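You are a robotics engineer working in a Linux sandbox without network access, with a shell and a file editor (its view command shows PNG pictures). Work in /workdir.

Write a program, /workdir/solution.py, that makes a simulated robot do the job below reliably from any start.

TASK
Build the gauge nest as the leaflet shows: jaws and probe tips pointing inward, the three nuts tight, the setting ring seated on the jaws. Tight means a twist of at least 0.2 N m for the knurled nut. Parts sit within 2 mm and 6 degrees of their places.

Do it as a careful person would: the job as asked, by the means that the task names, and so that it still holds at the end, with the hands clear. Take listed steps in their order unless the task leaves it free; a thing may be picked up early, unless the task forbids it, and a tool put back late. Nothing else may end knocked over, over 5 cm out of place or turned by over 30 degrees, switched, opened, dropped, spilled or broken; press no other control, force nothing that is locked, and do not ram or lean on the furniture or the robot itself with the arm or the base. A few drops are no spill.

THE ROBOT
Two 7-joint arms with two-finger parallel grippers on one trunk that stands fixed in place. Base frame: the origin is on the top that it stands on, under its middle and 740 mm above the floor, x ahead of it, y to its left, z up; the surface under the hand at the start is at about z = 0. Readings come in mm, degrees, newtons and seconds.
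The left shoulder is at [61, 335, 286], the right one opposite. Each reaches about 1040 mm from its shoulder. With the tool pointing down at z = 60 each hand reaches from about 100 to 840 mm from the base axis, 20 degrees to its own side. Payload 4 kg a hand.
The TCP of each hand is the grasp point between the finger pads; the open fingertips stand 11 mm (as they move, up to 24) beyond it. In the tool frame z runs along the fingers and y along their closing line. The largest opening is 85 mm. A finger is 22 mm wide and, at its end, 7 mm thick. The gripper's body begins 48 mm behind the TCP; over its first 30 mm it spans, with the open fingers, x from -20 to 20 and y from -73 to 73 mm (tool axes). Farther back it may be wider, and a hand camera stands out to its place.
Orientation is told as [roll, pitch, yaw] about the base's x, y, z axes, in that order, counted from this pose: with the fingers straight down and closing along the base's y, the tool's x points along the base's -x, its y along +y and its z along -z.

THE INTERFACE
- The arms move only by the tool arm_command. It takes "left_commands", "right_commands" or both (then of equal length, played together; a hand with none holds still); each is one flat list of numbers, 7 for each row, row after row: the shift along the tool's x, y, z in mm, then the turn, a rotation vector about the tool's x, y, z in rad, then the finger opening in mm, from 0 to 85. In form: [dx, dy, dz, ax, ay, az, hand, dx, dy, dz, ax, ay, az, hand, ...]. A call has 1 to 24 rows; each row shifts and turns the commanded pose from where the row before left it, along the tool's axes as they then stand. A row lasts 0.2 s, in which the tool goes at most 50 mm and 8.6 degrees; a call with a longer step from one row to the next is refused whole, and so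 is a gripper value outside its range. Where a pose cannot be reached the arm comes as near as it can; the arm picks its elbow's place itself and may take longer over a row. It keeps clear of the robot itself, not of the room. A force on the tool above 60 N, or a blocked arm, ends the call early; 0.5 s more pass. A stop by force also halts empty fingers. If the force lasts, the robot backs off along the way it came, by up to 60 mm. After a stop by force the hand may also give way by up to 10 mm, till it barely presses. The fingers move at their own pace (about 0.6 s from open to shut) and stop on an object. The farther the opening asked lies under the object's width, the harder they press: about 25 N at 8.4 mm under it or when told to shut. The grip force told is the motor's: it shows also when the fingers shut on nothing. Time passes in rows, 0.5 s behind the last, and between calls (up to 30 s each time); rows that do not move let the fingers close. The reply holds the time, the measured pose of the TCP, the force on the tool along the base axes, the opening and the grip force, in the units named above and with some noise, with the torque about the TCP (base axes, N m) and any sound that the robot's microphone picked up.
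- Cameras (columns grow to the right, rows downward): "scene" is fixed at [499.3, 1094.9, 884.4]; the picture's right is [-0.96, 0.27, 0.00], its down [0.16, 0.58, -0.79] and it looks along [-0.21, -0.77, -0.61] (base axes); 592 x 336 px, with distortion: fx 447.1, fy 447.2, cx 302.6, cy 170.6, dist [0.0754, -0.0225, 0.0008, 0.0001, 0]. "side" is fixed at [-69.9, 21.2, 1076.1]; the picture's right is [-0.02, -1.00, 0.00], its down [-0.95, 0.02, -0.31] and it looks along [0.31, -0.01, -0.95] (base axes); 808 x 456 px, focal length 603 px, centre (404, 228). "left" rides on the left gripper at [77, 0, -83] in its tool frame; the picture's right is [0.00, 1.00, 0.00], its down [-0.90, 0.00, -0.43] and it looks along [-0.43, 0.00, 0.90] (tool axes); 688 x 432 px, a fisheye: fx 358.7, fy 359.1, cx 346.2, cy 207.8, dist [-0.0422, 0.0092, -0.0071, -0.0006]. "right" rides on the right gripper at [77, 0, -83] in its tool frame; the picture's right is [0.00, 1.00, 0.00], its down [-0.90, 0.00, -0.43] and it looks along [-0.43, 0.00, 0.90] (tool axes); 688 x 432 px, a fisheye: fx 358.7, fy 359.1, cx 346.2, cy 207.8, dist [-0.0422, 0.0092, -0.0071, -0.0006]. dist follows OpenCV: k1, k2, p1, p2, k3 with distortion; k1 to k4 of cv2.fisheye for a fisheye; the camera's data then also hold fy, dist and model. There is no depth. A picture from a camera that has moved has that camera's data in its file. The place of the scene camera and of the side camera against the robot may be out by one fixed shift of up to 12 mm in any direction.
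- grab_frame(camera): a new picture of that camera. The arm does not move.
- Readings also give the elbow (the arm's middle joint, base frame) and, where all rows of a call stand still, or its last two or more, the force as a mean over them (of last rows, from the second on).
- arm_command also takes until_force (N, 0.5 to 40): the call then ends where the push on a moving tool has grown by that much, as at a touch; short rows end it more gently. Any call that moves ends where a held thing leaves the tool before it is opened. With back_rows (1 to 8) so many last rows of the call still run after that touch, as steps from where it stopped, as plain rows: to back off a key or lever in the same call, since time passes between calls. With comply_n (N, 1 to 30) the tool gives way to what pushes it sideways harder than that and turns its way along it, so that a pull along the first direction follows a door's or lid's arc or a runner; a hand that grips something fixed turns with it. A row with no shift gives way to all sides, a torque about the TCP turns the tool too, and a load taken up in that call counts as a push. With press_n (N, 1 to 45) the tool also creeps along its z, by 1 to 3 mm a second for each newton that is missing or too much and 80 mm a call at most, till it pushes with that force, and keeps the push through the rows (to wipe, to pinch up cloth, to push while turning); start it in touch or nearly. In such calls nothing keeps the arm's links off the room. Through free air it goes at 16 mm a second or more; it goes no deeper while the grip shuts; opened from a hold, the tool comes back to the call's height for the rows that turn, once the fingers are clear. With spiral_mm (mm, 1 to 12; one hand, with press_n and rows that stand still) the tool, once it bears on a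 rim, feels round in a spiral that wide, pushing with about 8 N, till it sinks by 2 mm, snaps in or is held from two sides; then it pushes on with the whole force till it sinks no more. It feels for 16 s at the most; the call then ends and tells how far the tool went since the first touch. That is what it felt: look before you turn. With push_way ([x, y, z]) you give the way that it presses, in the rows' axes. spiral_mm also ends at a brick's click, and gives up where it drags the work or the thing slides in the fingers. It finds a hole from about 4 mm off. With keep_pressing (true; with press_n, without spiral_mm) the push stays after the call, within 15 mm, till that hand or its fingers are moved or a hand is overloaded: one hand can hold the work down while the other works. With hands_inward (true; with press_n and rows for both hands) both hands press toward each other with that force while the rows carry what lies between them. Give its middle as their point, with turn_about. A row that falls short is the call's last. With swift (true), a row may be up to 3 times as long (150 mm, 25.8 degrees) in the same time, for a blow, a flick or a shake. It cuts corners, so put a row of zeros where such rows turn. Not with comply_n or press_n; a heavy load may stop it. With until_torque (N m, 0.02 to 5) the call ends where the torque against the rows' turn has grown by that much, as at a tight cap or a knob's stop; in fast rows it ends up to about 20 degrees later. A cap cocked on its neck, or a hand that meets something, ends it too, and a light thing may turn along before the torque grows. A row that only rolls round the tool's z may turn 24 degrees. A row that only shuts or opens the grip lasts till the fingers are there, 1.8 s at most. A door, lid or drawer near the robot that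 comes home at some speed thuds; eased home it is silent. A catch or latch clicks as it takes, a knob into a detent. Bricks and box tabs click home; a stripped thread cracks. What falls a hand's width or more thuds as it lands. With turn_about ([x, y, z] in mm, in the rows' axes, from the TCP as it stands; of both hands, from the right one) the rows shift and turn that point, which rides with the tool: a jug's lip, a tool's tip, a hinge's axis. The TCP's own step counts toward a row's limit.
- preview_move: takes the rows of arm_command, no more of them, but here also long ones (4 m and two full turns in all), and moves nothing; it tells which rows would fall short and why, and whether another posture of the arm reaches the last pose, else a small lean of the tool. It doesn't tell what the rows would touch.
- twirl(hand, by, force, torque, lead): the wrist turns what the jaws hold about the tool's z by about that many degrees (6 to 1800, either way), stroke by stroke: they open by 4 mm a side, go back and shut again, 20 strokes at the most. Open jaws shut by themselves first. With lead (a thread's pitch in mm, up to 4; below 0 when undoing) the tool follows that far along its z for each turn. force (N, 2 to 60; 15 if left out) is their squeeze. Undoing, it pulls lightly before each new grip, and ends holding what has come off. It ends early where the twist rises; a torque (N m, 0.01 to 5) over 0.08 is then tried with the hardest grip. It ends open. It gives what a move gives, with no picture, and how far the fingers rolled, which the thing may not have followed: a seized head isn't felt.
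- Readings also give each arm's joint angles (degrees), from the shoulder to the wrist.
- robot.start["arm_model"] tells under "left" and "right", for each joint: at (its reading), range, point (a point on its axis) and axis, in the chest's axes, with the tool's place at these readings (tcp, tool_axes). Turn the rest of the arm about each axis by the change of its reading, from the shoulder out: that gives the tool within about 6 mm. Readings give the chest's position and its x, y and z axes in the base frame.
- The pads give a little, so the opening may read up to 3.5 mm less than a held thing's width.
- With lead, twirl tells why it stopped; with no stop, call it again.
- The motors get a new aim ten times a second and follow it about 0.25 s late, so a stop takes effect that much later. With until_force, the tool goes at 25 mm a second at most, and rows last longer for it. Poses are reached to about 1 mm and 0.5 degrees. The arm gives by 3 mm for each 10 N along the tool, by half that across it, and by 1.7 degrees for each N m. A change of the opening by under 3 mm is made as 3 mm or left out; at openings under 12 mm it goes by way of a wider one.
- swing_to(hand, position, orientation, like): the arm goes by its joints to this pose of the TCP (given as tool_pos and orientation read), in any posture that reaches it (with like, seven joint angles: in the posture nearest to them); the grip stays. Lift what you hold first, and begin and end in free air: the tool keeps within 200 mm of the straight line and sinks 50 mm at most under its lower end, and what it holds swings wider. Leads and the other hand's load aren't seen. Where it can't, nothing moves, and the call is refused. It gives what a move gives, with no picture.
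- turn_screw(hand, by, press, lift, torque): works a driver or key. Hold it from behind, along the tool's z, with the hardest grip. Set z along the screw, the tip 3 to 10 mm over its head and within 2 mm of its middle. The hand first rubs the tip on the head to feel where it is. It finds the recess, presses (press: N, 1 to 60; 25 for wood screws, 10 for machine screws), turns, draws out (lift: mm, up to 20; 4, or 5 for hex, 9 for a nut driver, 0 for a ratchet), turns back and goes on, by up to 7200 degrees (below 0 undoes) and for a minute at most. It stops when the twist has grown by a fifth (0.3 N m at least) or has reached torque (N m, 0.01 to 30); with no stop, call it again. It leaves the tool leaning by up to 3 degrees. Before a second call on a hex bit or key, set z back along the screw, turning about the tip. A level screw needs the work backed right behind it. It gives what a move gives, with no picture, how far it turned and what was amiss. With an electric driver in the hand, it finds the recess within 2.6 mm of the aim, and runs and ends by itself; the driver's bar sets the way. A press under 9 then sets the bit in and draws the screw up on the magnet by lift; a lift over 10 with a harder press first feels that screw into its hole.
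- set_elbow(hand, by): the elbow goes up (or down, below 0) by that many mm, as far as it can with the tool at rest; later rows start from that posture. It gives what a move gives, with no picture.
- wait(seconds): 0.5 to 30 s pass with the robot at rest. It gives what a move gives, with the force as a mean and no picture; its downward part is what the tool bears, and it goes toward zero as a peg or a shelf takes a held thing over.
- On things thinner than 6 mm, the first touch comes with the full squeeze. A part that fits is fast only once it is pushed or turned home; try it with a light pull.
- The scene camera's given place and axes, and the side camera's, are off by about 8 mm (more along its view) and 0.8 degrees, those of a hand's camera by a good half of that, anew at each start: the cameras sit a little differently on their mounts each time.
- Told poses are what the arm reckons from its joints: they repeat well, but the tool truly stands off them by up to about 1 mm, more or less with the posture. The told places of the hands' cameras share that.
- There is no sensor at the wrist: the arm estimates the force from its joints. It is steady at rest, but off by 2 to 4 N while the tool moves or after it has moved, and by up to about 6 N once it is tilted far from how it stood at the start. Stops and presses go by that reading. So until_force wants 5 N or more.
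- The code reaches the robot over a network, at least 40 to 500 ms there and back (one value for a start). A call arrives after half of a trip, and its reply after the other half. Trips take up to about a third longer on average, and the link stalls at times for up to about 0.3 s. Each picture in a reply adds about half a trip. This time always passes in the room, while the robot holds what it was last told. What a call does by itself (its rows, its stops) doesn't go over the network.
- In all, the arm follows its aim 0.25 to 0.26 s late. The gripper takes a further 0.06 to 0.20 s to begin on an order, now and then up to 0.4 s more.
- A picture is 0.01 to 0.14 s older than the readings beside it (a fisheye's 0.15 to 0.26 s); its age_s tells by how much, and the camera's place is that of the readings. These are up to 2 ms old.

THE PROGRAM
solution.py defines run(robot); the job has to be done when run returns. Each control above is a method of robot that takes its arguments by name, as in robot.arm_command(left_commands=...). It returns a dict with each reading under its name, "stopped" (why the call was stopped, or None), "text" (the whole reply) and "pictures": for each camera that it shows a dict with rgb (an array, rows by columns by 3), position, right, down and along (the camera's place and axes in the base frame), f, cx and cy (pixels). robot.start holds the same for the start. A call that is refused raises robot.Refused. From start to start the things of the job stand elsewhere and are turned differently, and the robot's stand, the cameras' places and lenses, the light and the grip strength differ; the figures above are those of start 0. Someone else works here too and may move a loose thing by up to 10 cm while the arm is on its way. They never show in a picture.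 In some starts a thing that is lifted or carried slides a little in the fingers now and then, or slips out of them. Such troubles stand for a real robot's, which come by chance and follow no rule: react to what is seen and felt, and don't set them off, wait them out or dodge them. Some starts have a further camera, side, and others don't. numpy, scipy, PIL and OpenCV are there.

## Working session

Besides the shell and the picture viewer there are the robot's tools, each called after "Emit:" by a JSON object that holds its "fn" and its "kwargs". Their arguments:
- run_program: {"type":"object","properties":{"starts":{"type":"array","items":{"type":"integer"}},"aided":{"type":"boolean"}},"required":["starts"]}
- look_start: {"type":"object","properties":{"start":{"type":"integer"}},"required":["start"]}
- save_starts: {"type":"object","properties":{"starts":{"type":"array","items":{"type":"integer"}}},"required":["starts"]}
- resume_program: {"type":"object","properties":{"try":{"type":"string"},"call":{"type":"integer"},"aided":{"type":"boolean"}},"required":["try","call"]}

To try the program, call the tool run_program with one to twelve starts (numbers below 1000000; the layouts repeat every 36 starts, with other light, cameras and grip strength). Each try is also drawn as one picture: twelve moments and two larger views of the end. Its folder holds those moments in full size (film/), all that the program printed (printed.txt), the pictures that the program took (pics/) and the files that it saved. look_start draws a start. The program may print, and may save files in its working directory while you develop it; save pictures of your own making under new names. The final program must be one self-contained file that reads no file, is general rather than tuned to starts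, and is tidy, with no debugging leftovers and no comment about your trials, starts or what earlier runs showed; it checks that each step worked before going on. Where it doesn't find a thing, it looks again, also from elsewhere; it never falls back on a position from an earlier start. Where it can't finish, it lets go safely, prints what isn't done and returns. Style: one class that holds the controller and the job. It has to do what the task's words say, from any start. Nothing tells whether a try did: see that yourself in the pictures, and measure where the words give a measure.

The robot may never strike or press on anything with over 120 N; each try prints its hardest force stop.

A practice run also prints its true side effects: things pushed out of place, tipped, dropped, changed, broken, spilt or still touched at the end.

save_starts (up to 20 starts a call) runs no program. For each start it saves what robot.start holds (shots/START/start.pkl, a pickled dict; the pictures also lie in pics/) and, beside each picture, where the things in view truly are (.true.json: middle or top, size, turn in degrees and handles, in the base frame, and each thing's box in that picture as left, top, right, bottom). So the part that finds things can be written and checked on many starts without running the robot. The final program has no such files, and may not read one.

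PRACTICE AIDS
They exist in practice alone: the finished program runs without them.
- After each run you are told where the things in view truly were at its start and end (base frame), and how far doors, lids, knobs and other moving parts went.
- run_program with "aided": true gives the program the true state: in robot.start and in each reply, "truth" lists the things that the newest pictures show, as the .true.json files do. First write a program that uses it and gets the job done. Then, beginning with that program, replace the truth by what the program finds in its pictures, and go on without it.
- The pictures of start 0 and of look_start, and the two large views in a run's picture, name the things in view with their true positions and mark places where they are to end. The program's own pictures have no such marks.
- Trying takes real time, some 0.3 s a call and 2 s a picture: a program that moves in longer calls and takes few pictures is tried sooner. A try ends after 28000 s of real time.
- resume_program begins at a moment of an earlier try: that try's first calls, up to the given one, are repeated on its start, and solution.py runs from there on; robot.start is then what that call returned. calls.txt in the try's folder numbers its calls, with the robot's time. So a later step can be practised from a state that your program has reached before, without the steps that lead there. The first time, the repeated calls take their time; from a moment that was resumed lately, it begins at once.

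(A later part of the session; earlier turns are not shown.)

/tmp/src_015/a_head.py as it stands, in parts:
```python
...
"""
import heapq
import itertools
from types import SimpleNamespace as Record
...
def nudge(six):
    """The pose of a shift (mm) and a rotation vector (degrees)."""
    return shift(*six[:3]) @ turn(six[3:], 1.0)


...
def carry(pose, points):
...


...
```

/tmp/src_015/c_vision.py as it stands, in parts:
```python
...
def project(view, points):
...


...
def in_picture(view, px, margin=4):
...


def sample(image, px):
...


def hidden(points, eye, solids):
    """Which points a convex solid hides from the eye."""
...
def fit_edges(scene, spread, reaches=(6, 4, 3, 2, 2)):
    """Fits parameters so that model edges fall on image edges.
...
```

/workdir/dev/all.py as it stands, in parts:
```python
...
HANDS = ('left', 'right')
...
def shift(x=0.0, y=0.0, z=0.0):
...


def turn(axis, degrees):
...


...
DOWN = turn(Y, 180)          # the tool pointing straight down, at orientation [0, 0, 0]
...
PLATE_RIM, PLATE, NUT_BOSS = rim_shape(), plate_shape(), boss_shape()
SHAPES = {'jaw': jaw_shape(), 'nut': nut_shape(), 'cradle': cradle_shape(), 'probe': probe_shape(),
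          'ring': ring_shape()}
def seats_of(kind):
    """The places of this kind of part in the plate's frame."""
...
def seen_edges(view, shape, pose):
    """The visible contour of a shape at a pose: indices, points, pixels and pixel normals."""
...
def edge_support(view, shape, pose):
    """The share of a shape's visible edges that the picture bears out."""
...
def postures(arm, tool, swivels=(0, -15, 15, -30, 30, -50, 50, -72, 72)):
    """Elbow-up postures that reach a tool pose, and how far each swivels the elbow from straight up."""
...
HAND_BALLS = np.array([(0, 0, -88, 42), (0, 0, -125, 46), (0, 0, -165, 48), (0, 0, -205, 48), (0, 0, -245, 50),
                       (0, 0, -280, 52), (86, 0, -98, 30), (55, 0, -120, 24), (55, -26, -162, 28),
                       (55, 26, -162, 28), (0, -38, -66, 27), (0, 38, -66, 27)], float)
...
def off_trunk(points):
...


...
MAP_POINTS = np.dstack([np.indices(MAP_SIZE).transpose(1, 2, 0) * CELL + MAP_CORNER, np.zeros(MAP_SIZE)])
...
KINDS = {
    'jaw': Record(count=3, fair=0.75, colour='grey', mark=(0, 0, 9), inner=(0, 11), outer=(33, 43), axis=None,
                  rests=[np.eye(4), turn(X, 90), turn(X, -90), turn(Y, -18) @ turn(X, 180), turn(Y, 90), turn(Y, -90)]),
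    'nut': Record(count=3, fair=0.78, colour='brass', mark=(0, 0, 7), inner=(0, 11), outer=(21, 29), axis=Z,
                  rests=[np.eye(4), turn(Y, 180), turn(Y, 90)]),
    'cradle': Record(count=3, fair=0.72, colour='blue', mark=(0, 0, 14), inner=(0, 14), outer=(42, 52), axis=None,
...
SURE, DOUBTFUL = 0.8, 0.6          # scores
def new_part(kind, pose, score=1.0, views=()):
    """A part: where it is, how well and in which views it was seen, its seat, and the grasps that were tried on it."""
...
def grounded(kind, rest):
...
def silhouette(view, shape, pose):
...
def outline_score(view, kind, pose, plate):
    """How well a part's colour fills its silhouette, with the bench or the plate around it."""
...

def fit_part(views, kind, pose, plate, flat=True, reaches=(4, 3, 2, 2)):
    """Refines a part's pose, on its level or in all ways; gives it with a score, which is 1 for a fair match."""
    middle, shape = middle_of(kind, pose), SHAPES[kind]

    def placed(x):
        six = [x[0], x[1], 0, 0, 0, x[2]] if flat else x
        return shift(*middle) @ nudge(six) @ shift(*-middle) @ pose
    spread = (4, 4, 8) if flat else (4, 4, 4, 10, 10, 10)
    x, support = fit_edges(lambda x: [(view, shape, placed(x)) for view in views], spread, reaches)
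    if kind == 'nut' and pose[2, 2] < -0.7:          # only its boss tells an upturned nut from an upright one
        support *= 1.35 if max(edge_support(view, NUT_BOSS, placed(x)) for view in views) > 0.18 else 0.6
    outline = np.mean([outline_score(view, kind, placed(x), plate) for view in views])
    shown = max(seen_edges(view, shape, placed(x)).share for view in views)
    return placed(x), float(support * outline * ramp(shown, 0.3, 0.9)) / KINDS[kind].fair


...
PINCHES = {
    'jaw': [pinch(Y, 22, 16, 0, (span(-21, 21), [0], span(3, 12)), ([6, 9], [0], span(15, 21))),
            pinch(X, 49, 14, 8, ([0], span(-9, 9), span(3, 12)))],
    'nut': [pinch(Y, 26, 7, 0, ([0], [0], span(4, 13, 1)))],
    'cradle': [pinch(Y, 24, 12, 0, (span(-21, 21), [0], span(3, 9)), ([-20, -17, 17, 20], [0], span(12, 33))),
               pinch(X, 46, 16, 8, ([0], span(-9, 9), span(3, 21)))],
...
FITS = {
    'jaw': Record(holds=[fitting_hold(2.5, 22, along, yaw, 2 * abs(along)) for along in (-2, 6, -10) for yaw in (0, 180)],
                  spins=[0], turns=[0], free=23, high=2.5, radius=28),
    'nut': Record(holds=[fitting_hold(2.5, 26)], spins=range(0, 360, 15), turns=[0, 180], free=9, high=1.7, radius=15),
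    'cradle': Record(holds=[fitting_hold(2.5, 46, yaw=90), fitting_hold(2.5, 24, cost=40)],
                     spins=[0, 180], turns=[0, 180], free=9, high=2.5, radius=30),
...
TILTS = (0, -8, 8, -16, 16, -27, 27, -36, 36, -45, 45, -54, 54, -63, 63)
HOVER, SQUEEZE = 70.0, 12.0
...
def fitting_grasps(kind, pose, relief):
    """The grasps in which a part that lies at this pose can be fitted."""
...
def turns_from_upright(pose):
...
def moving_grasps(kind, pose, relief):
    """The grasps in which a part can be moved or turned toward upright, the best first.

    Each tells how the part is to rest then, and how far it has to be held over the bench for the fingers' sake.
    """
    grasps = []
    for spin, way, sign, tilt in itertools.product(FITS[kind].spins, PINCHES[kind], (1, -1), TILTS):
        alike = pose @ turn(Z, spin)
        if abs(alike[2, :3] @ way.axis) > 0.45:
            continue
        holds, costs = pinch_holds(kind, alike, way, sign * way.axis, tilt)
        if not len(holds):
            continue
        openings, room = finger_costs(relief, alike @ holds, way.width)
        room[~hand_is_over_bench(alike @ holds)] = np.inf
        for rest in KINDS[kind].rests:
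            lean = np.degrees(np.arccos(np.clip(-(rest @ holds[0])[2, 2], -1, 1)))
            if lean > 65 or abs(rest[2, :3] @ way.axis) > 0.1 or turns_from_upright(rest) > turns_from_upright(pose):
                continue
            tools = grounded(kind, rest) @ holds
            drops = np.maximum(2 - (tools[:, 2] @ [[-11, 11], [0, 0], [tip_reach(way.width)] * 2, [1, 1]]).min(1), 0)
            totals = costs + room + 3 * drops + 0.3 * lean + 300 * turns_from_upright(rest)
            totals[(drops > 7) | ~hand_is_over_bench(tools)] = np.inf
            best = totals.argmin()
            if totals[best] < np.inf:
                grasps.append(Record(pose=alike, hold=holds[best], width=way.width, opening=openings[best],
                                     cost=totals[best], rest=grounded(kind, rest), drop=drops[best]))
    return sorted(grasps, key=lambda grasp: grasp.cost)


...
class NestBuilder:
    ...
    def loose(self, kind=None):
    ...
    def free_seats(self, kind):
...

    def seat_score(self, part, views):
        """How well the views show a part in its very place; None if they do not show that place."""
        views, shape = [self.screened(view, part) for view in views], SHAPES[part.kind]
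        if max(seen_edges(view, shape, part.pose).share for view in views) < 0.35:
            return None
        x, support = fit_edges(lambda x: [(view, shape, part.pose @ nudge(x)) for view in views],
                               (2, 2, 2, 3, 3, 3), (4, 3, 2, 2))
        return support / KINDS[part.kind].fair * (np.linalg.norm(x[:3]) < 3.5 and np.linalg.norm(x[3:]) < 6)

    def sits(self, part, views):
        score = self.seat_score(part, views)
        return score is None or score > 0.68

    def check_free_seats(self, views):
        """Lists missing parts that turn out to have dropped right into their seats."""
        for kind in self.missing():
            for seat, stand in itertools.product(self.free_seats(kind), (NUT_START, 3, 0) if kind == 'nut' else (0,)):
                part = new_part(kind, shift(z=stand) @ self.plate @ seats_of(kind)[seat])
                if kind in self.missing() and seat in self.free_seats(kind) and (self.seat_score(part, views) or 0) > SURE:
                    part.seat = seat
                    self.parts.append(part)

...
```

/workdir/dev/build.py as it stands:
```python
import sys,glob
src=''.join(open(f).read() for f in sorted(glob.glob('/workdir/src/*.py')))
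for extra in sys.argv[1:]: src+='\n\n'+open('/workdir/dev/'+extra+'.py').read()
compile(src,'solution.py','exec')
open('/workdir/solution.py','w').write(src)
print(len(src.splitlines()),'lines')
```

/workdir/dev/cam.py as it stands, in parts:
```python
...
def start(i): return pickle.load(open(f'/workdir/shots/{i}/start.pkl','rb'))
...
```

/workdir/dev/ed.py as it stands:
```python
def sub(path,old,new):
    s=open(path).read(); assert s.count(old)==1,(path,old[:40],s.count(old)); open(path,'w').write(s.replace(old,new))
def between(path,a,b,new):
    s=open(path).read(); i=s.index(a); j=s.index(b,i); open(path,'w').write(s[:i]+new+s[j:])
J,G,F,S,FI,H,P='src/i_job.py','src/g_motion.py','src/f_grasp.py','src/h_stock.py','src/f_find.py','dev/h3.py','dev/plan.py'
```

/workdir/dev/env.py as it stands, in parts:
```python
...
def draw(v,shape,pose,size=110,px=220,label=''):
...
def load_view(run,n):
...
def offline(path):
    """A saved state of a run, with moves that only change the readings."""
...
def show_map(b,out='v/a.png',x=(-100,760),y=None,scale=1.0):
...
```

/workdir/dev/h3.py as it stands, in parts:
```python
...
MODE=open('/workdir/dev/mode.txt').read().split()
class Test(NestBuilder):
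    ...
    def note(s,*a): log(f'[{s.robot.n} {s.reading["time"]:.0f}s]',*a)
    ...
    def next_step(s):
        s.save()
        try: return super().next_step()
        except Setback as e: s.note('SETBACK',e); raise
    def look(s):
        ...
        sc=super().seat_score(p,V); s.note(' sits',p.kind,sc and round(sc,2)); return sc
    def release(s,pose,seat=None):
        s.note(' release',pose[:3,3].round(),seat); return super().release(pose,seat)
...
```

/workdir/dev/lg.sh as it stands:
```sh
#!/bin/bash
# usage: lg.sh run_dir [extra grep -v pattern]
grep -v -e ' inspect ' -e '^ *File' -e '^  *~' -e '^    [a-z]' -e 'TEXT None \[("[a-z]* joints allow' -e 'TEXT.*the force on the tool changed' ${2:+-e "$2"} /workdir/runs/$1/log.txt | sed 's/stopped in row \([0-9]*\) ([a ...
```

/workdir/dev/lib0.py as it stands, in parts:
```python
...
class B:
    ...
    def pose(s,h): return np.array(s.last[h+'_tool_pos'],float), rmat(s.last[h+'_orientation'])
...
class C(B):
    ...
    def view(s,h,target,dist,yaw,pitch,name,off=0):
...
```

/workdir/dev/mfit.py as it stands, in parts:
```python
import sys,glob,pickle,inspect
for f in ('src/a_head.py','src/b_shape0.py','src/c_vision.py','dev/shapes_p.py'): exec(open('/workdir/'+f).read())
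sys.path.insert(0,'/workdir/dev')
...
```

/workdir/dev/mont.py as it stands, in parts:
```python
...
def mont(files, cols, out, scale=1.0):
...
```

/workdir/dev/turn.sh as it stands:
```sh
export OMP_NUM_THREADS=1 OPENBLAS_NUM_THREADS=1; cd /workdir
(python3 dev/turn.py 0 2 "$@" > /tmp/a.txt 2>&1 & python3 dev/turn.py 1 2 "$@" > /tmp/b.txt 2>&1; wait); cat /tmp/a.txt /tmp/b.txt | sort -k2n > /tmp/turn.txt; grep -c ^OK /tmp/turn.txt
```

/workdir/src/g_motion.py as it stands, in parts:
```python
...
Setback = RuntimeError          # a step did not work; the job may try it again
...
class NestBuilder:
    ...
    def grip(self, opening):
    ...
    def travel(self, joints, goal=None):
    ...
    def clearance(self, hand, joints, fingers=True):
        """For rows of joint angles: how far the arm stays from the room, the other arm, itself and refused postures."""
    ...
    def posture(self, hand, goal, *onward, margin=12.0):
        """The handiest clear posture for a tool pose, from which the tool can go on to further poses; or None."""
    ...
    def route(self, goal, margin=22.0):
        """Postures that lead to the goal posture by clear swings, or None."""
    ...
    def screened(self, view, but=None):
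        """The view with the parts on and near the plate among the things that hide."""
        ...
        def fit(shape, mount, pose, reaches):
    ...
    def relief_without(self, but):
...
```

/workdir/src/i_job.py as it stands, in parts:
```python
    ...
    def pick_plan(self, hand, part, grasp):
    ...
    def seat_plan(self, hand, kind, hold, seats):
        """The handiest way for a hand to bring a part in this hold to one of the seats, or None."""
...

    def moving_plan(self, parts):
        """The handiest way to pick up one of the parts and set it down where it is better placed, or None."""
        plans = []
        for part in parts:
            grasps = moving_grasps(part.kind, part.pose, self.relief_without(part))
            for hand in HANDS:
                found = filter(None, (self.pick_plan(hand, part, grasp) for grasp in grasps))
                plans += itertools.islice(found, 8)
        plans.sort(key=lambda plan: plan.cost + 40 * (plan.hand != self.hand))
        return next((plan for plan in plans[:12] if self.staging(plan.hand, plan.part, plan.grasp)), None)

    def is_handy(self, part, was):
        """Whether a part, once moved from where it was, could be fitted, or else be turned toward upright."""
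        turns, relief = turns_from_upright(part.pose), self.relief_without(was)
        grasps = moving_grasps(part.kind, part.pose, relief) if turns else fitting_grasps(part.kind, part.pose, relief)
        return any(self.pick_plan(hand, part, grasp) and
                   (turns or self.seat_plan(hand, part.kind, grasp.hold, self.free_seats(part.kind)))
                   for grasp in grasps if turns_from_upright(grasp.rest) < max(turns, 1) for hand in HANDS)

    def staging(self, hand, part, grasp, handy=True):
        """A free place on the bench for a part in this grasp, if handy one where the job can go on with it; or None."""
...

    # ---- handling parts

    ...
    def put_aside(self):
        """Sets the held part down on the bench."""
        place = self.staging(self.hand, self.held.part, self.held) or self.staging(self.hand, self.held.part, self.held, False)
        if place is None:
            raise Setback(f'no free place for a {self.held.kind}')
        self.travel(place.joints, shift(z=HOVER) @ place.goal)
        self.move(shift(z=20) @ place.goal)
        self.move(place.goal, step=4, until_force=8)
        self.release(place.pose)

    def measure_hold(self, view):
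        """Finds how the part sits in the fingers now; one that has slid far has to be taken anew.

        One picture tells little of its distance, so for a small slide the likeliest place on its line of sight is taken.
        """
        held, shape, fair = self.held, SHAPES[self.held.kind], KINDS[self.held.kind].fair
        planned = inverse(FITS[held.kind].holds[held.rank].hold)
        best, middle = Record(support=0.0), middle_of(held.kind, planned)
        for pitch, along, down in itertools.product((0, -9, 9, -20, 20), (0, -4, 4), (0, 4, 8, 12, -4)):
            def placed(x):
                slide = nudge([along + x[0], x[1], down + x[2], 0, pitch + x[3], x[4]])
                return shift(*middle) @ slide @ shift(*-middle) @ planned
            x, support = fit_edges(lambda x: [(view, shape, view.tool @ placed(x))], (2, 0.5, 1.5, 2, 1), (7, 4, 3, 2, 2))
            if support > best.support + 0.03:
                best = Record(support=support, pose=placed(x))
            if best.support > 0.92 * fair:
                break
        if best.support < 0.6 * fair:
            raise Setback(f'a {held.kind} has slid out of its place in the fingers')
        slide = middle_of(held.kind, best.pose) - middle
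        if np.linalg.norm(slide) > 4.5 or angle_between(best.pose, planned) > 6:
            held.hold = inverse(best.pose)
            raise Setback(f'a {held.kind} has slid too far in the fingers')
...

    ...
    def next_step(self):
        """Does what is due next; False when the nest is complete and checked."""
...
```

```bash
cd /workdir && cat src/c_vision.py | sed -n '1,170p' | grep -v '^$' | sed -n '40,150p'; W=170 bash dev/lg.sh 022_start41 '  run \|sits' | sed -n '55,80p'
```

```text
def sample(image, px):
    flat = np.asarray(px, np.float32).reshape(-1, 2)
    padded = np.pad(flat, ((0, -len(flat) % 512 + 512), (0, 0))).reshape(-1, 512, 2)
    values = cv2.remap(image, padded, None, cv2.INTER_LINEAR, borderMode=cv2.BORDER_REPLICATE)
    return values.reshape(-1, *image.shape[2:])[:len(flat)].reshape(px.shape[:-1] + image.shape[2:])
def hidden(points, eye, solids):
    """Which points a convex solid hides from the eye."""
    out = np.zeros(len(points), bool)
    for solid in solids:
        depth = points @ solid[:, :3].T + solid[:, 3]
        slope = (eye @ solid[:, :3].T + solid[:, 3]) - depth
        cross = -depth / np.where(np.abs(slope) < 1e-9, 1e-9, slope)
        enter = np.where(slope < 0, cross, 0.0).max(1)
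        leave = np.where(slope >= 0, cross, 1.0).min(1)
        out |= np.maximum(enter, 0.0) < np.minimum(leave, 1.0)
    return out
def moved_solids(pose, solids):
    back = inverse(pose)
    return [solid @ back for solid in solids]
def contour(shape, eye):
    """Points and directions on the shape's edges and on the flanks of its round rods, seen from eye."""
    points, tangents = [shape.points], [shape.tangents]
    for start, axis, radius, stations in shape.rods:
        across = eye - start - axis * ((eye - start) @ axis)
        lean = min(radius / max(np.linalg.norm(across), 1e-6), 1.0)
        across = unit(across)
        for side in (-1, 1):
            flank = radius * (lean * across + side * np.sqrt(1 - lean ** 2) * np.cross(axis, across))
            points.append(start + flank + stations[:, None] * axis)
            tangents.append(np.tile(axis, (len(stations), 1)))
    return np.vstack(points), np.vstack(tangents)
def seen_edges(view, shape, pose):
    """The visible contour of a shape at a pose: indices, points, pixels and pixel normals."""
    to_camera = inverse(view.pose) @ pose
    eye = inverse(to_camera)[:3, 3]
    points, tangents = contour(shape, eye)
    q = carry(to_camera, points)
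    px = pixels(view, q)
    along = pixels(view, q + 0.1 * tangents @ to_camera[:3, :3].T) - px
    scale = 0.1 * view.focal[0] / np.linalg.norm(q, axis=1)
    index = np.flatnonzero(in_picture(view, px) & (np.linalg.norm(along, axis=1) > 0.25 * scale))
    own = np.count_nonzero(~hidden(points, eye, shape.solids))
    index = index[~hidden(points[index], eye, shape.solids)]
    index = index[~hidden(carry(pose, points[index]), view.pose[:3, 3], view.screens)]
    return Record(index=index, points=points[index], px=px[index], share=len(index) / max(own, 1),
                  normals=unit(along[index])[:, ::-1] * [1, -1])
def match_edges(view, px, normals, reach):
    """For each pixel: how far along its normal the best image edge lies, and how strong that is."""
    steps = np.arange(-reach - 1.0, reach + 1.01, 0.5)
    sideways = normals[:, ::-1] * [1, -1]
    line = px[:, None] + steps[None, :, None] * normals[:, None]
    profile = sum(sample(view.image, line + k * sideways[:, None]) for k in (-1.2, 0, 1.2)) / 3
    slope = np.linalg.norm(profile[:, 2:] - profile[:, :-2], axis=2)
    slope *= 80 / (12 + profile.mean((1, 2)))[:, None]
    before, here, after = slope[:, :-2], slope[:, 1:-1], slope[:, 2:]
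    steps = steps[2:-2]
    worth = np.sqrt(here) * np.exp(-0.5 * (steps / (0.7 * reach)) ** 2) * (here >= before) * (here >= after)
    rows, best = np.arange(len(px)), worth.argmax(1)
    a, b, c = before[rows, best], here[rows, best], after[rows, best]
    offset = steps[best] + 0.25 * np.clip((a - c) / np.minimum(a - 2 * b + c, -1e-6), -1, 1)
    return offset, np.where(worth[rows, best] > 0, b, 0.0)
def edge_support(view, shape, pose):
    """The share of a shape's visible edges that the picture bears out."""
    edges = seen_edges(view, shape, pose)
    if len(edges.px) < 12:
        return 0.0
    offset, strength = match_edges(view, edges.px, edges.normals, 2)
    return float(np.mean(ramp(strength, 2, 10) * (np.abs(offset) < 1.2)))
def fit_edges(scene, spread, reaches=(6, 4, 3, 2, 2)):
    """Fits parameters so that model edges fall on image edges.
    scene(x) lists (view, shape, pose); x starts at zero, and spread says how far it is expected to go.
    Gives x, and the share of the visible model edges that the pictures bear out.
    """
    x, weak = np.zeros(len(spread)), 1.0 / np.square(spread)
    support = 0.0
    for reach in reaches:
        sights = scene(x)
        edges = [seen_edges(*sight) for sight in sights]
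        if sum(len(e.px) for e in edges) < 12:
            return x, 0.0
        def drift(sights_now):
            out = []
            for (view, shape, pose), e in zip(sights_now, edges):
                to_camera = inverse(view.pose) @ pose
                points = contour(shape, inverse(to_camera)[:3, 3])[0][e.index]
                out.append(((pixels(view, carry(to_camera, points)) - e.px) * e.normals).sum(1))
            return np.concatenate(out)
        matches = [match_edges(sight[0], e.px, e.normals, reach) for sight, e in zip(sights, edges) if len(e.px)]
        offset, strength = (np.concatenate(part) for part in zip(*matches))
        jacobian = np.column_stack([drift(scene(x + 1e-3 * d)) / 1e-3 for d in np.eye(len(x))])
        trust = ramp(strength, 2, 10)
        step = np.zeros(len(x))
        for width in (0.6, 0.4, 0.3, 0.25):
            weight = trust / (1 + ((offset - jacobian @ step) / (width * reach)) ** 2) ** 2
            normal = jacobian.T @ (jacobian * weight[:, None]) + np.diag(weak)
            step = np.linalg.solve(normal, jacobian.T @ (weight * offset) - weak * x)
        x = x + step
        support = float(np.mean(trust * (np.abs(offset - jacobian @ step) < 1.0)))
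    return x, support
[160 396s] refine nut [-1.1 0 0 0 0 0] 1.06 [0 0 -1 26.]
[164 404s] lifted F [0 0 -1.] Mz 0.01 w 25.6 err [0.5 -0.2 0.3] 
[165 409s] TEXT stopped (left hand): the held thing left the tool
[165 409s] SETBACK a nut slipped out of the fingers
[173 423s] refine nut [0 0 0 0 0 0.] 0.0 [0 0 -1 14.]
[176 433s] refine nut [1 0 14 0 -180 -0.] 1.17
[176 433s] refine nut [0 0 0 0 0 0.] 0.0 [-1 0 0 12.7]
[176 433s] refine nut [0 0 0 0 0 0.] 0.0 [-1 0 0 12.7]
[182 448s] PICK left nut [220 13 0.] tilt 0 w 26 cost 44 MOVE
[186 459s] refine nut [-0.6 -0.3 14 155.9 90 -0] 0.94 [0 0 -1 14.]
[186 459s] SETBACK a nut lies otherwise than it seemed from afar
[186 459s] PICK left nut [284 -354 0.] tilt 27 w 26 cost 47 MOVE
[191 474s] refine nut [2 0.9 0 0 0 0] 1.03
[195 482s] lifted F [0 -1 -0.] Mz -0.06 w 25.2 err [0.6 0 -0.9] 
[199 490s] release [320 -40 0.] None
[201 493s] PICK left nut [320 -40 0.] tilt 0 w 26 cost 56 seat 0
[205 499s] refine nut [0.2 0.5 0 0 0 -0] 1.06
[209 506s] lifted F [0 -2 -1.] Mz -0.12 w 24.8 err [0.1 0.1 -0.4] 
[213 512s] hold [0.5 0.4 1.5 0 -0.5 -0] sup 0.87
[213 512s] plate [-0.6 -0.9 -0.1 0 0 0] sup 0.77
[215 515s] touch [401.7 211.5 57.1] w 24.8
[215 515s] lower True [0 0.3 -0.6 0.2 0 -0.1]
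[216 516s] release [401 211 32.] 0
[224 525s] plate [-0.3 -0.8 0.1 0 0 0.1] sup 0.93
[335 785s] nip True 37.5 4 [13 10 26 38 43 35 27 18 17 11] [26 23 29 18]
[338 788s] PICK left nut [373 -388 0.] tilt 36 w 26 cost 73 MOVE
```

```bash
cd /workdir && W=170 bash dev/lg.sh 022_start41 '  run \|sits' | sed -n '80,112p'; cat dev/mont.py; ls runs/022_start41/vw | sort -n | tr '\n' ' '
```

```text
[338 788s] PICK left nut [373 -388 0.] tilt 36 w 26 cost 73 MOVE
[343 801s] refine nut [-0.1 2.2 0 0 0 -0] 1.04
[347 809s] lifted F [1 -3 -1.] Mz -0.52 w 25.2 err [0.3 0.2 -0] 
[350 816s] release [340 -60 0.] None
[352 819s] PICK left nut [340 -60 0.] tilt 0 w 26 cost 57 seat 2
[356 824s] refine nut [-0.6 -0.4 0 0 0 -0] 1.13
[360 831s] lifted F [-1 -1 -2.] Mz 0.0 w 25.6 err [0.1 0.4 0.8] 
[364 838s] hold [0.3 0.4 1.1 0 0 -0] sup 0.84
[364 838s] plate [0.4 -1.4 0.4 0 -0.1 0] sup 0.91
[366 840s] touch [306.3 155.9 58.3] w 25.2
[366 840s] lower True [0 -0.1 -0.9 0.1 -0.2 0.1]
[367 842s] release [307 155 32.] 2
[375 850s] plate [0.4 -1.1 0.1 0.1 0 -0] sup 0.91
[486 1113s] nip True 37.5 4 [10 20 40 42 35 32 20 16 2 21] [30 19 20 26]
[489 1115s] PICK left nut [221 13 14.] tilt 0 w 26 cost 653 MOVE
[493 1125s] refine nut [0.3 0.2 0 0 0 -0] 1.12 [0 0 -1 14.]
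[497 1133s] lifted F [0 -3 -1.] Mz 0.08 w 25.2 err [0.3 -0.1 0] 
[500 1140s] release [320 -40 14.] None
[505 1166s] refine nut [-0.7 -0.3 0 0 0 -0] 1.02 [0 0 -1 14.]
[505 1166s] SETBACK no way to grasp a nut
[508 1196s] refine nut [0.3 0 0 0 0 0] 1.37 [0 0 -1 14.]
[508 1196s] SETBACK no way to grasp a nut
[511 1229s] refine nut [0.2 0.3 0 0 0 0] 1.37 [0 0 -1 14.]
[511 1229s] SETBACK no way to grasp a nut
[514 1253s] refine nut [0.3 0 0 0 0 -0] 1.32 [0 0 -1 14.]
[514 1253s] SETBACK no way to grasp a nut
[517 1283s] refine nut [-0.6 -0.2 0 0 0 -0] 1.0 [0 0 -1 14.]
[517 1283s] SETBACK no way to grasp a nut
[520 1310s] refine nut [0 0 0 0 0 0.] 1.27 [0 0 -1 14.]
[520 1310s] SETBACK no way to grasp a nut
[523 1340s] refine nut [0.3 -0.5 0 0 0 -0] 1.12 [0 0 -1 14.]
[523 1340s] SETBACK no way to grasp a nut
[526 1368s] refine nut [0.1 0.4 0 0 0 0] 1.27 [0 0 -1 14.]
import sys, cv2, numpy as np
def mont(files, cols, out, scale=1.0):
    ims=[cv2.imread(f) if isinstance(f,str) else f for f in files]
    ims=[i for i in ims if i is not None]
    h=max(i.shape[0] for i in ims); w=max(i.shape[1] for i in ims)
    rows=(len(ims)+cols-1)//cols
    M=np.zeros((rows*h,cols*w,3),np.uint8)
    for k,i in enumerate(ims):
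        M[k//cols*h:k//cols*h+i.shape[0],k%cols*w:k%cols*w+i.shape[1]]=i
    if scale!=1: M=cv2.resize(M,None,fx=scale,fy=scale,interpolation=cv2.INTER_AREA if scale<1 else cv2.INTER_CUBIC)
    cv2.imwrite(out,M)
if __name__=='__main__':
    mont(sys.argv[4:],int(sys.argv[1]),sys.argv[3],float(sys.argv[2]))
7.pkl 10.pkl 13.pkl 16.pkl 19.pkl 23.pkl 27.pkl 36.pkl 44.pkl 50.pkl 56.pkl 59.pkl 62.pkl 66.pkl 74.pkl 80.pkl 84.pkl 97.pkl 105.pkl 111.pkl 115.pkl 123.pkl 126.pkl 129.pkl 132.pkl 136.pkl 141.pkl 144.pkl 148.pkl 153.pkl 156.pkl 160.pkl 170.pkl 173.pkl 176.pkl 179.pkl 182.pkl 186.pkl 191.pkl 205.pkl 213.pkl 220.pkl 224.pkl 338.pkl 343.pkl 356.pkl 364.pkl 371.pkl 375.pkl 489.pkl 493.pkl 505.pkl 508.pkl 511.pkl 514.pkl 517.pkl 520.pkl 523.pkl 526.pkl 529.pkl 532.pkl 535.pkl 538.pkl 541.pkl 544.pkl 547.pkl 550.pkl 553.pkl 556.pkl 559.pkl 
```

```bash
cd /workdir && ls runs/022_start41/st | sort -n | tail -24 | head -6 | tr '\n' ' '; cat > dev/q.py <<'E'
exec(open('/workdir/dev/env.py').read())
b=offline('022_start41/st/505.pz')
p=b.loose('nut')[0]; print(p.pose.round(2),len(p.misses),b.hand)
R=b.relief_without(p); G=moving_grasps('nut',p.pose,R); print(len(G),[(round(g.cost),turns_from_upright(g.rest)) for g in G[:200:10]])
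for h in HANDS:
    P=[pl for g in G if (pl:=b.pick_plan(h,p,g))]; print(h,len(P),[(round(x.cost),turns_from_upright(x.grasp.rest)) for x in P[:14]])
    for x in P[:3]: print(b.staging(h,p,x.grasp) is not None,b.staging(h,p,x.grasp,False) is not None)
im=show_map(b,None,scale=1.0)
ims=[draw(load_view('022_start41',n),SHAPES['nut'],p.pose,size=60) for n in (505,508,511,514)]
mont([im,np.vstack([np.hstack(ims[:2]),np.hstack(ims[2:])])],2,'v/a.png')
E
OMP_NUM_THREADS=1 python3 dev/q.py
```

```text
220.pz 338.pz 352.pz 371.pz 489.pz 502.pz [[ -0.87   0.5    0.   320.47]
 [  0.5    0.87  -0.   -40.68]
 [ -0.     0.    -1.    14.  ]
 [  0.     0.     0.     1.  ]] 0 left
648 [(347, 1), (347, 1), (347, 1), (356, 1), (356, 1), (363, 1), (363, 1), (363, 1), (606, 2), (606, 2), (606, 2), (606, 2), (613, 2), (613, 2), (613, 2), (613, 2), (613, 2), (613, 2), (613, 2), (613, 2)]
left 413 [(407, 1), (399, 1), (407, 1), (400, 1), (406, 1), (400, 1), (394, 1), (399, 1), (411, 1), (419, 1), (416, 1), (416, 1), (420, 1), (402, 1)]
False True
False True
False True
right 410 [(438, 1), (430, 1), (443, 1), (433, 1), (438, 1), (445, 1), (448, 1), (454, 1), (457, 1), (449, 1), (444, 1), (432, 1), (434, 1), (433, 1)]
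False True
False True
False True
```

View /workdir/v/a.png

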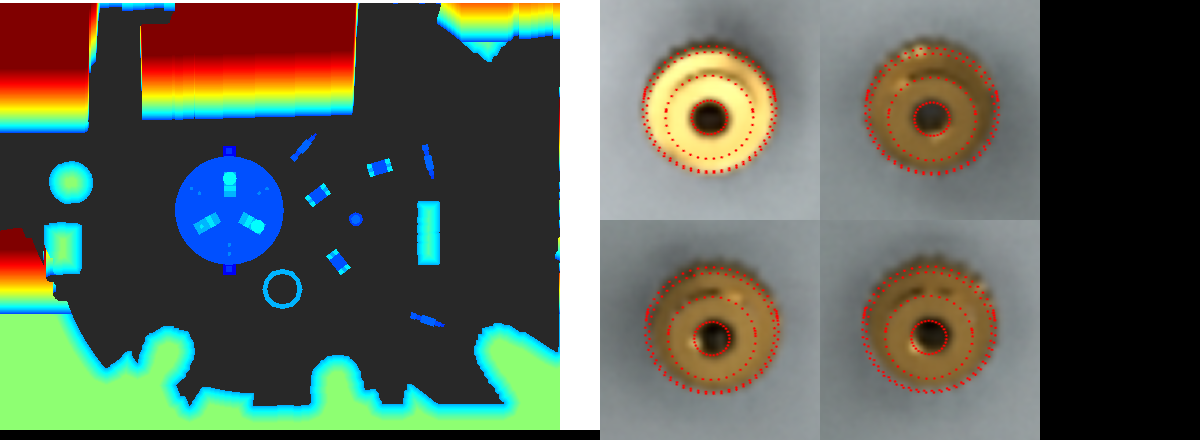

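```bash
cd /workdir && cat > dev/q.py <<'E'
exec(open('/workdir/dev/env.py').read())
b=offline('022_start41/st/505.pz')
p=b.loose('nut')[0]
R=b.relief_without(p); G=moving_grasps('nut',p.pose,R); g=G[0]
def ih(part,was):
    Gs=moving_grasps(part.kind,part.pose,R); U=[x for x in Gs if turns_from_upright(x.rest)<1]
    print(part.pose[:3,3].round(),len(Gs),len(U),[sum(bool(b.pick_plan(h,part,x)) for x in U) for h in HANDS]); return False
b.is_handy=ih
b.staging('left',p,g); print(g.rest.round(2),g.drop,g.width)
E
OMP_NUM_THREADS=1 python3 dev/q.py | head -12
```

```text
[320. -40.  13.] 44 8 [4, 0]
[320. -40.  13.] 44 8 [4, 4]
[ 280. -100.   13.] 44 8 [0, 0]
[ 280. -100.   13.] 44 8 [0, 0]
[ 200. -100.   13.] 44 8 [2, 0]
[ 200. -100.   13.] 44 8 [2, 0]
[ 520. -100.   13.] 44 8 [0, 0]
[ 520. -100.   13.] 44 8 [0, 0]
[440. 360.  13.] 44 8 [0, 0]
[440. 360.  13.] 44 8 [0, 0]
[400. 420.  13.] 44 8 [0, 0]
[400. 420.  13.] 44 8 [0, 0]
```

```bash
cd /workdir && cat > dev/q.py <<'E'
exec(open('/workdir/dev/env.py').read())
b=offline('022_start41/st/505.pz')
p=b.loose('nut')[0]
R=b.relief_without(p); G=moving_grasps('nut',p.pose,R)
P=[pl for g in G if (pl:=b.pick_plan('left',p,g))]; g=P[0].grasp
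print([k for k,x in enumerate(G) if x is g])
old=b.is_handy
def ih(part,was):
    Gs=moving_grasps(part.kind,part.pose,R); U=[x for x in Gs if turns_from_upright(x.rest)<1]
    print(part.pose[:3,3].round(),part.pose[:3,2].round(2),len(Gs),len(U),[sum(bool(b.pick_plan(h,part,x)) for x in U) for h in HANDS],old(part,was)); return False
b.is_handy=ih
b.staging('left',p,g); print(g.rest.round(2),g.drop,g.width)
E
OMP_NUM_THREADS=1 python3 dev/q.py | head -12
```

```text
[49]
[ 220. -320.   13.] [-0.87 -0.5   0.  ] 44 8 [0, 0] False
[ 620. -120.   13.] [1. 0. 0.] 44 8 [0, 0] False
[[ 0.   0.   1.   0. ]
 [ 0.   1.   0.   0. ]
 [-1.   0.   0.  12.7]
 [ 0.   0.   0.   1. ]] 5.101071766072046 26
```

```bash
cd /workdir && cat > dev/q.py <<'E'
exec(open('/workdir/dev/env.py').read())
b=offline('022_start41/st/132.pz'); p=[p for p in b.loose('nut') if p.pose[2,2]<0][0]; ims=[]
for n in (126,136,148,160):
    v=load_view('022_start41',n); P,s=fit_part([v],'nut',p.pose,b.plate,reaches=(8,5,3,2,2))
    print(n,round(s,2),'sup %.2f boss %.2f outline %.2f share %.2f'%(edge_support(v,SHAPES['nut'],P),edge_support(v,NUT_BOSS,P),outline_score(v,'nut',P,b.plate),seen_edges(v,SHAPES['nut'],P).share),(P-p.pose)[:3,3].round(1))
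    ims.append(draw(v,SHAPES['nut'],P,size=110,px=260))
mont(ims,4,'v/a.png')
E
OMP_NUM_THREADS=1 python3 dev/q.py | head -12
```

```text
126 1.25 sup 0.77 boss 0.43 outline 1.00 share 1.00 [0. 0. 0.]
136 0.39 sup 0.67 boss 0.39 outline 0.39 share 1.00 [ 0.4 -1.4  0. ]
148 0.41 sup 0.64 boss 0.43 outline 0.43 share 1.00 [ 0.3 -1.9  0. ]
160 1.04 sup 0.67 boss 0.37 outline 1.00 share 1.00 [ 0.4 -1.4  0. ]
```

View /workdir/v/a.png

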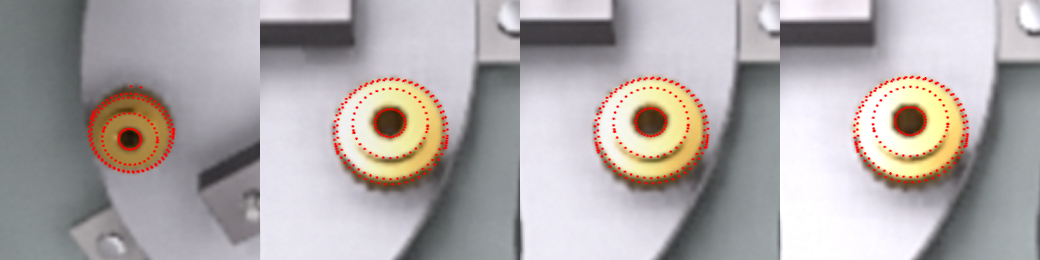

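```bash
cd /workdir && sed -n '1,36p' src/c_vision.py; cat > dev/q.py <<'E'
exec(open('/workdir/dev/env.py').read())
b=offline('022_start41/st/132.pz'); p=[p for p in b.loose('nut') if p.pose[2,2]<0][0]; ims=[]
for n in (136,160):
    v=load_view('022_start41',n); m=silhouette(v,SHAPES['nut'],p.pose)>0
    print(np.percentile(v.image[m].max(1),(10,30,50,70,90)),np.percentile(v.image[m].min(1),(10,30,50,70,90)),v.clipped[m].mean(),v.colours['brass'][m].mean())
E
OMP_NUM_THREADS=1 python3 dev/q.py | head -12
```

```text
# ---------------------------------------------------------------- pictures

def make_view(picture):
    """A picture with its camera; pose takes camera axes (right, down, along) to the base frame."""
    u, _, vt = np.linalg.svd(np.array([picture['right'], picture['down'], picture['along']], float).T)
    pose = shift(*picture['position'])
    pose[:3, :3] = u @ vt
    light = 255 * (np.asarray(picture['rgb'], np.float32) / 255) ** 1.4
    return Record(image=cv2.GaussianBlur(light, (0, 0), 0.7), clipped=light.max(2) > 250, pose=pose,
                  focal=np.array([picture['f'], picture.get('fy', picture['f'])]),
                  centre=np.array([picture['cx'], picture['cy']]),
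                  dist=np.array(picture.get('dist', [0.0] * 5)), fisheye=picture.get('model') == 'fisheye', screens=[])


def lens_gain(view, t):
    k, t2 = view.dist, t * t
    return 1 + t2 * (k[0] + t2 * (k[1] + (t2 * (k[2] + t2 * k[3]) if view.fisheye else 0)))


def pixels(view, q):
    """Pixels of points given in the camera's axes; what the lens cannot see lands far outside."""
    r = np.maximum(np.hypot(q[..., 0], q[..., 1]), 1e-9)
    angle = np.arctan2(r, q[..., 2])
    t = angle if view.fisheye else np.tan(np.minimum(angle, 1.0))
    radius = np.where(angle < (1.2 if view.fisheye else 0.85), t * lens_gain(view, t), 9.0)
    return q[..., :2] * (radius / r)[..., None] * view.focal + view.centre


def project(view, points):
    return pixels(view, carry(inverse(view.pose), points))


def on_level(view, px, z):
    """Where the rays of these pixels meet the level z."""
    m = (np.asarray(px, float) - view.centre) / view.focal
    t = radius = np.maximum(np.linalg.norm(m, axis=-1), 1e-9)
[ 73.98 175.44 214.86 233.06 235.14] [ 30.53  80.23 124.13 163.83 213.83] 0.0 0.5230593
[ 85.58 204.66 243.93 254.5  254.99] [ 36.84  97.27 146.8  190.95 245.14] 0.5175484546883184 0.48451543
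```

```bash
cd /workdir && python3 - <<'E'
exec(open('dev/ed.py').read())
sub('src/c_vision.py',"clipped=light.max(2) > 250","clipped=light.max(2) > 218")
between(S,"    def seat_score(","    def check_free_seats",'''    def seat_score(self, part, views):
        """How well the views show a part in its very place; None if they do not show that place."""
        views, shape = [self.screened(view, part) for view in views], SHAPES[part.kind]
        if max(seen_edges(view, shape, part.pose).share for view in views) < 0.35:
            return None
        x, support = fit_edges(lambda x: [(view, shape, part.pose @ nudge(x)) for view in views],
                               (2, 2, 2, 3, 3, 3), (4, 3, 2, 2))
        if part.kind == 'probe' and lacks_mark(views, 'probe', part.pose @ nudge(x)):
            return 0.0
        return support * (np.linalg.norm(x[:3]) < 3.5 and np.linalg.norm(x[3:]) < 6)

    def sits(self, part, views):
        score = self.seat_score(part, views)
        return score is None or score > 0.48

''')
sub(S,"(self.seat_score(part, views) or 0) > SURE:","(self.seat_score(part, views) or 0) > 0.58:")
sub(FI,'''def fit_part(views''','''def lacks_mark(views, kind, pose):
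    """Whether the views show the place of a part's mark, but none of them its colour there."""
    mark = carry(pose, [KINDS[kind].mark])
    colours = [sample(cv2.blur(view.colours[KINDS[kind].colour], (5, 5)), project(view, mark))[0] for view in views
               if in_picture(view, project(view, mark))[0] and not hidden(mark, view.pose[:3, 3], view.screens)[0]]
    return max(colours, default=1.0) < 0.2


def fit_part(views''')
sub(F,"""    for spin, way, sign, tilt in itertools.product(FITS[kind].spins, PINCHES[kind], (1, -1), TILTS):
""","""    ways = enumerate(itertools.product(PINCHES[kind], (1, -1), TILTS))
    for spin, (rank, (way, sign, tilt)) in itertools.product(FITS[kind].spins, ways):
""")
sub(F,"cost=totals[best], rest=grounded(kind, rest), drop=drops[best]))","cost=totals[best], rest=grounded(kind, rest), drop=drops[best], rank=rank))")
between(J,"    def moving_plan(","    def is_handy",'''    def moving_plan(self, parts):
        """The handiest way to pick up one of the parts and set it down where it is better placed, or None."""
        plans = []
        for part in parts:
            grasps = moving_grasps(part.kind, part.pose, self.relief_without(part))
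            for hand in HANDS:
                alike = collections.defaultdict(list)
                for grasp in grasps:
                    found = alike[grasp.rank, turns_from_upright(grasp.rest)]
                    if len(found) < 5 and sum(map(bool, alike.values())) < 8:
                        found += filter(None, [self.pick_plan(hand, part, grasp)])
                plans += map(cheapest, filter(None, alike.values()))
        plans.sort(key=lambda plan: plan.cost + 40 * (plan.hand != self.hand))
        return next((plan for plan in plans[:16] if self.staging(plan.hand, plan.part, plan.grasp)), None)

''')
sub(H,"    def measure_hold","    def measure_hold") if 0 else None
sub('src/a_head.py',"import heapq\n","import collections\nimport heapq\n")
E
cat > dev/q.py <<'E'
exec(open('/workdir/dev/env.py').read())
b=offline('022_start41/st/505.pz'); p=b.loose('nut')[0]; t=time.process_time()
pl=b.moving_plan([p]); print(pl.hand,pl.cost,turns_from_upright(pl.grasp.rest),time.process_time()-t)
for r in sorted(glob.glob('/workdir/runs/022_*')):
    r=r.split('/')[-1]; ns=sorted(int(f[:-4]) for f in os.listdir(f'/workdir/runs/{r}/vw')); o=''
    for n in ns[-2:]:
        v=load_view(r,n)
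        for s in seats_of('probe'):
            m=carry(v.plate@s,[KINDS['probe'].mark]); o+=' %.2f'%sample(cv2.blur(v.colours['green'],(5,5)),project(v,m))[0]+('h' if hidden(m,v.pose[:3,3],v.screens)[0] else '')
    print(r,o)
E
OMP_NUM_THREADS=1 python3 dev/q.py | head -12
```

```text
left 622.167774892585 2 7.027695288
022_start11  0.49 0.01 0.87 0.46 0.84 0.98
022_start13  0.77 0.65 1.00 0.98 0.59 1.00
022_start28  0.55 0.00 0.84 0.73 0.33 0.92
022_start30  0.72 0.53 0.99 0.55 0.50 0.73
022_start34  0.50 0.67 0.82 0.53 0.06 0.84
022_start37  0.87 0.59 1.00 0.94 0.43 1.00
022_start39  0.71 0.47 0.73 0.89 0.54 0.99
022_start40  0.76 0.73 1.00 0.63 0.74 1.00
022_start41  0.00 0.00 0.00 0.00h 0.00h 0.00h
022_start42  0.00 0.64 1.00 0.00 0.63 0.75
```

```bash
cd /workdir && cat > dev/q.py <<'E'
exec(open('/workdir/dev/env.py').read())
b=offline('022_start41/st/505.pz'); p=b.loose('nut')[0]; t=time.process_time()
G=moving_grasps('nut',p.pose,b.relief_without(p)); D={}
for g in G: D.setdefault((g.rank,turns_from_upright(g.rest)),[]).append(g)
for k,gs in D.items():
    if k[1]==2: continue
    g=gs[0]; T=g.pose@g.hold; U=g.rest@g.hold
    print(k,len(gs),'cost',round(g.cost),'pick x',T[2,[0,2]].round(2),'put x',U[2,[0,2]].round(2),'drop %.1f'%g.drop,[sum(bool(b.pick_plan(h,p,x)) for x in gs) for h in HANDS],[b.staging(h,p,g) is not None for h in HANDS])
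    for h in HANDS[:1]:
        print('    gaps',np.sort([round(b.clearance(h,q,False).max()) for x in gs if len(q:=postures(b.arms[h],x.pose@x.hold)[0])])[::-3], (T[2,:3]@HAND_BALLS[:,:3].T+T[2,3]-HAND_BALLS[:,3]).min().round(),(U[2,:3]@HAND_BALLS[:,:3].T+U[2,3]-HAND_BALLS[:,3]).min().round())
E
OMP_NUM_THREADS=1 python3 dev/q.py | head -32
```

```text
(14, 1) 24 cost 347 pick x [ 0.89 -0.45] put x [-0.45 -0.89] drop 0.3 [0, 0] [True, True]
    gaps [ -3  -9 -15 -16 -37] 21.0 46.0
(12, 1) 24 cost 356 pick x [ 0.81 -0.59] put x [-0.59 -0.81] drop 1.8 [0, 0] [True, True]
    gaps [ 12   4   4   0  -1 -22] 35.0 25.0
(20, 1) 24 cost 363 pick x [-0.45 -0.89] put x [ 0.89 -0.45] drop 5.1 [19, 18] [False, False]
    gaps [30 27 24 20 18 14 12  3] 47.0 15.0
```

```bash
cd /workdir && python3 - <<'E'
exec(open('dev/ed.py').read())
between(J,"        plans.sort(key=lambda plan: plan.cost + 40","    # ---- handling parts",'''        best, least = None, np.inf
        for plan in sorted(plans, key=lambda plan: plan.cost)[:16]:
            cost = plan.cost + 40 * (plan.hand != self.hand)
            if cost < least and (place := self.staging(plan.hand, plan.part, plan.grasp)):
                turning = turns_from_upright(plan.grasp.rest) < turns_from_upright(plan.part.pose)
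                cost += 0 if place.handy else 150 if turning else np.inf
                best, least = (plan, cost) if cost < least else (best, least)
        return best

    def free_places(self, hand, part, grasp):
        """Places on the bench where a hand can set a part down in this grasp, near and easy ones first."""
        relief, points = self.relief_without(part)[::10, ::10], MAP_POINTS[::10, ::10]
        spots = points[(relief[..., 15] == 0) & (off_trunk(points + 100 * Z) > 110)]
        awkward = {h: 4 * np.maximum(np.abs(np.linalg.norm(spots[:, :2] - self.arms[h].shoulder[:2], axis=1) - 500) - 150, 0)
                   for h in HANDS}
        fitters = [h for h in HANDS if any(self.seat_plan(h, part.kind, way.hold, self.free_seats(part.kind))
                                           for way in FITS[part.kind].holds[:2])]
        costs = (np.linalg.norm(spots - part.pose[:3, 3], axis=1) + np.linalg.norm(spots - self.plate[:3, 3], axis=1)
                 + awkward[hand] + np.min([awkward[h] + 150 * (h != hand) for h in fitters or HANDS], axis=0))
        while costs.min(initial=np.inf) < 2000:
            spot, places = spots[costs.argmin()], []
            costs[np.linalg.norm(spots - spot, axis=1) < 60] = np.inf
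            for yaw in range(0, 360, 30):
                pose = shift(*spot) @ turn(Z, yaw) @ grasp.rest
                goal = shift(z=grasp.drop) @ pose @ grasp.hold
                if found := self.posture(hand, shift(z=HOVER) @ goal, goal):
                    places.append(Record(pose=pose, goal=goal, joints=found.joints, cost=found.cost))
            yield from sorted(places, key=lambda place: place.cost)[:2]

    def is_handy(self, part, was):
        """Whether a part, once moved from where it was, could be fitted, or else be turned toward upright."""
        kind, turns, relief, tried = part.kind, turns_from_upright(part.pose), self.relief_without(was), set()
        grasps = moving_grasps(kind, part.pose, relief) if turns else fitting_grasps(kind, part.pose, relief)
        for grasp, hand in itertools.product(grasps, HANDS):
            if turns_from_upright(grasp.rest) < max(turns, 1) and (hand, grasp.rank) not in tried:
                if self.pick_plan(hand, part, grasp):
                    tried.add((hand, grasp.rank))
                    if (any(self.free_places(hand, was, grasp)) if turns
                            else self.seat_plan(hand, kind, grasp.hold, self.free_seats(kind))):
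                        return True
        return False

    def staging(self, hand, part, grasp):
        """A free place for a part in this grasp, if possible a handy one; or None."""
        first = None
        for place in itertools.islice(self.free_places(hand, part, grasp), 24):
            place.handy = self.is_handy(new_part(part.kind, place.pose), part)
            if (place.handy or first is None) and (not self.held or self.route(place.joints)):
                if place.handy:
                    return place
                first = place
        return first

''')
sub(J,"place = self.staging(self.hand, self.held.part, self.held) or self.staging(self.hand, self.held.part, self.held, False)","place = self.staging(self.hand, self.held.part, self.held)")
E
cat > dev/q.py <<'E'
exec(open('/workdir/dev/env.py').read())
b=offline('022_start41/st/505.pz'); b.reviewed=True
for k in range(4):
    t=time.process_time(); b.next_step(); print(b.ev[-1],[p.pose[:3,3].round() for p in b.loose('nut')],round(time.process_time()-t))
    if not b.loose('nut'): break
E
OMP_NUM_THREADS=1 python3 dev/q.py | head -12
```

```text
Ln[mv t26 w26 c398 u1] [array([ 260., -100.,   13.])] 18
Ln[mv t26 w26 c98 u0] [array([460., 420.,   0.])] 1
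Ln [] 0
```

```bash
cd /workdir && python3 - <<'E'
exec(open('dev/ed.py').read())
sub(H,"    def release(s,pose,seat=None):","""    def fit(s,seating):
        if 'toss' in MODE:
            if not hasattr(s,'rng'): s.rng=np.random.default_rng(int(abs(s.robot.start['right_tool_pos'][0])*100)); s.tossed={}
            k=s.held.kind
            if s.tossed.get(k,0)<(1 if k in('ring','probe') else 2) and s.rng.random()<0.6:
                for _ in range(30):
                    a=s.aim[s.hand]; p=a[:3,3]+s.rng.random()*(s.plate[:3,3]-a[:3,3])*[1,1,0]; p[2]=95+20*s.rng.random()
                    T=shift(*p)@turn(Z,s.rng.random()*360)@turn(Y,s.rng.random()*(20 if k=='ring' else 60))@turn(Z,s.rng.random()*360)@DOWN
                    f=s.posture(s.hand,T,margin=20)
                    if f and s.route(f.joints):
                        s.tossed[k]=s.tossed.get(k,0)+1; s.travel(f.joints,T); s.held=None; s.grip(85); s.lost_at,s.reviewed=p*[1,1,0],False
                        raise Setback(f'TOSSED {k} {p.round()}')
        super().fit(seating)
    def release(s,pose,seat=None):""")
sub(H,"        except Setback as e: s.note('SETBACK',e); raise","        except Setback as e: s.note('SETBACK',e); raise Setback('') if 'quiet' in MODE else e")
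E
cat dev/base.py | head -30; echo fast toss quiet > dev/mode.txt; python3 dev/build.py base h3; timeout 560 bash dev/turn.sh 4; grep BAD /tmp/turn.txt
```

```text
import json, pickle, time
np.set_printoptions(suppress=True, precision=2, linewidth=200)
NAMES={'stepped jaw':'jaw','knurled nut':'nut','probe cradle':'cradle','gauge probe':'probe','setting ring':'ring'}
def layout_of(robot):
    D=json.load(open('/workdir/dev/layouts.json'))
    key=np.array(robot.start['right_tool_pos']+robot.start['left_tool_pos'])
    k=min(D,key=lambda k:np.abs(np.array(D[k]['key'])-key).sum())
    log('layout',k,np.abs(np.array(D[k]['key'])-key).sum())
    return D[k]
def true_pose(t):
    k=NAMES[t['name']]
    P=shift(*t['centre'][:2],7.0 if k=='probe' else 0)@turn(Z,t['yaw']+(180 if k in('jaw','probe') else 0))
    return P@shift(1.2) if k=='probe' else P
def dev_heights(L):
    px,py=L['plate']; H=np.zeros(MAP_SIZE,np.int16); x,y=MAP_POINTS[...,0],MAP_POINTS[...,1]
    for cx,cy,half in ((px+265,py-100,290),(px+249,py+488,215)):
        T=[t for t in L['things'] if t['name']=='leaflet' and abs(t['centre'][1]-cy)<150]
        if T: cx,cy,half=*T[0]['centre'][:2],215
        m=(np.abs(y-cy)<half)&(x>cx-110); H[m]=np.maximum(H[m],np.clip(2*(x[m]-cx+110),0,275))
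    H[np.hypot(x-px-55,y-py-316)<45]=70
    H[(np.abs(x-px+45)<62)&(np.abs(y-py+394)<27)]=23
    H[(y<py-660)|(x>px+400)]=2000
    return H
def keep(name,view,**more):
    v=dict(vars(view)); v['image']=np.clip(255*(view.image/255)**(1/1.4),0,255).round().astype(np.uint8) if 'rgb' not in v else None; v.update(more)
    pickle.dump(v,open(f'v_{name}.pkl','wb'))
_make_view=make_view
def make_view(p):
    v=_make_view(p); v.rgb=np.array(p['rgb']); return v
def log(*a):
2055 lines
60
```

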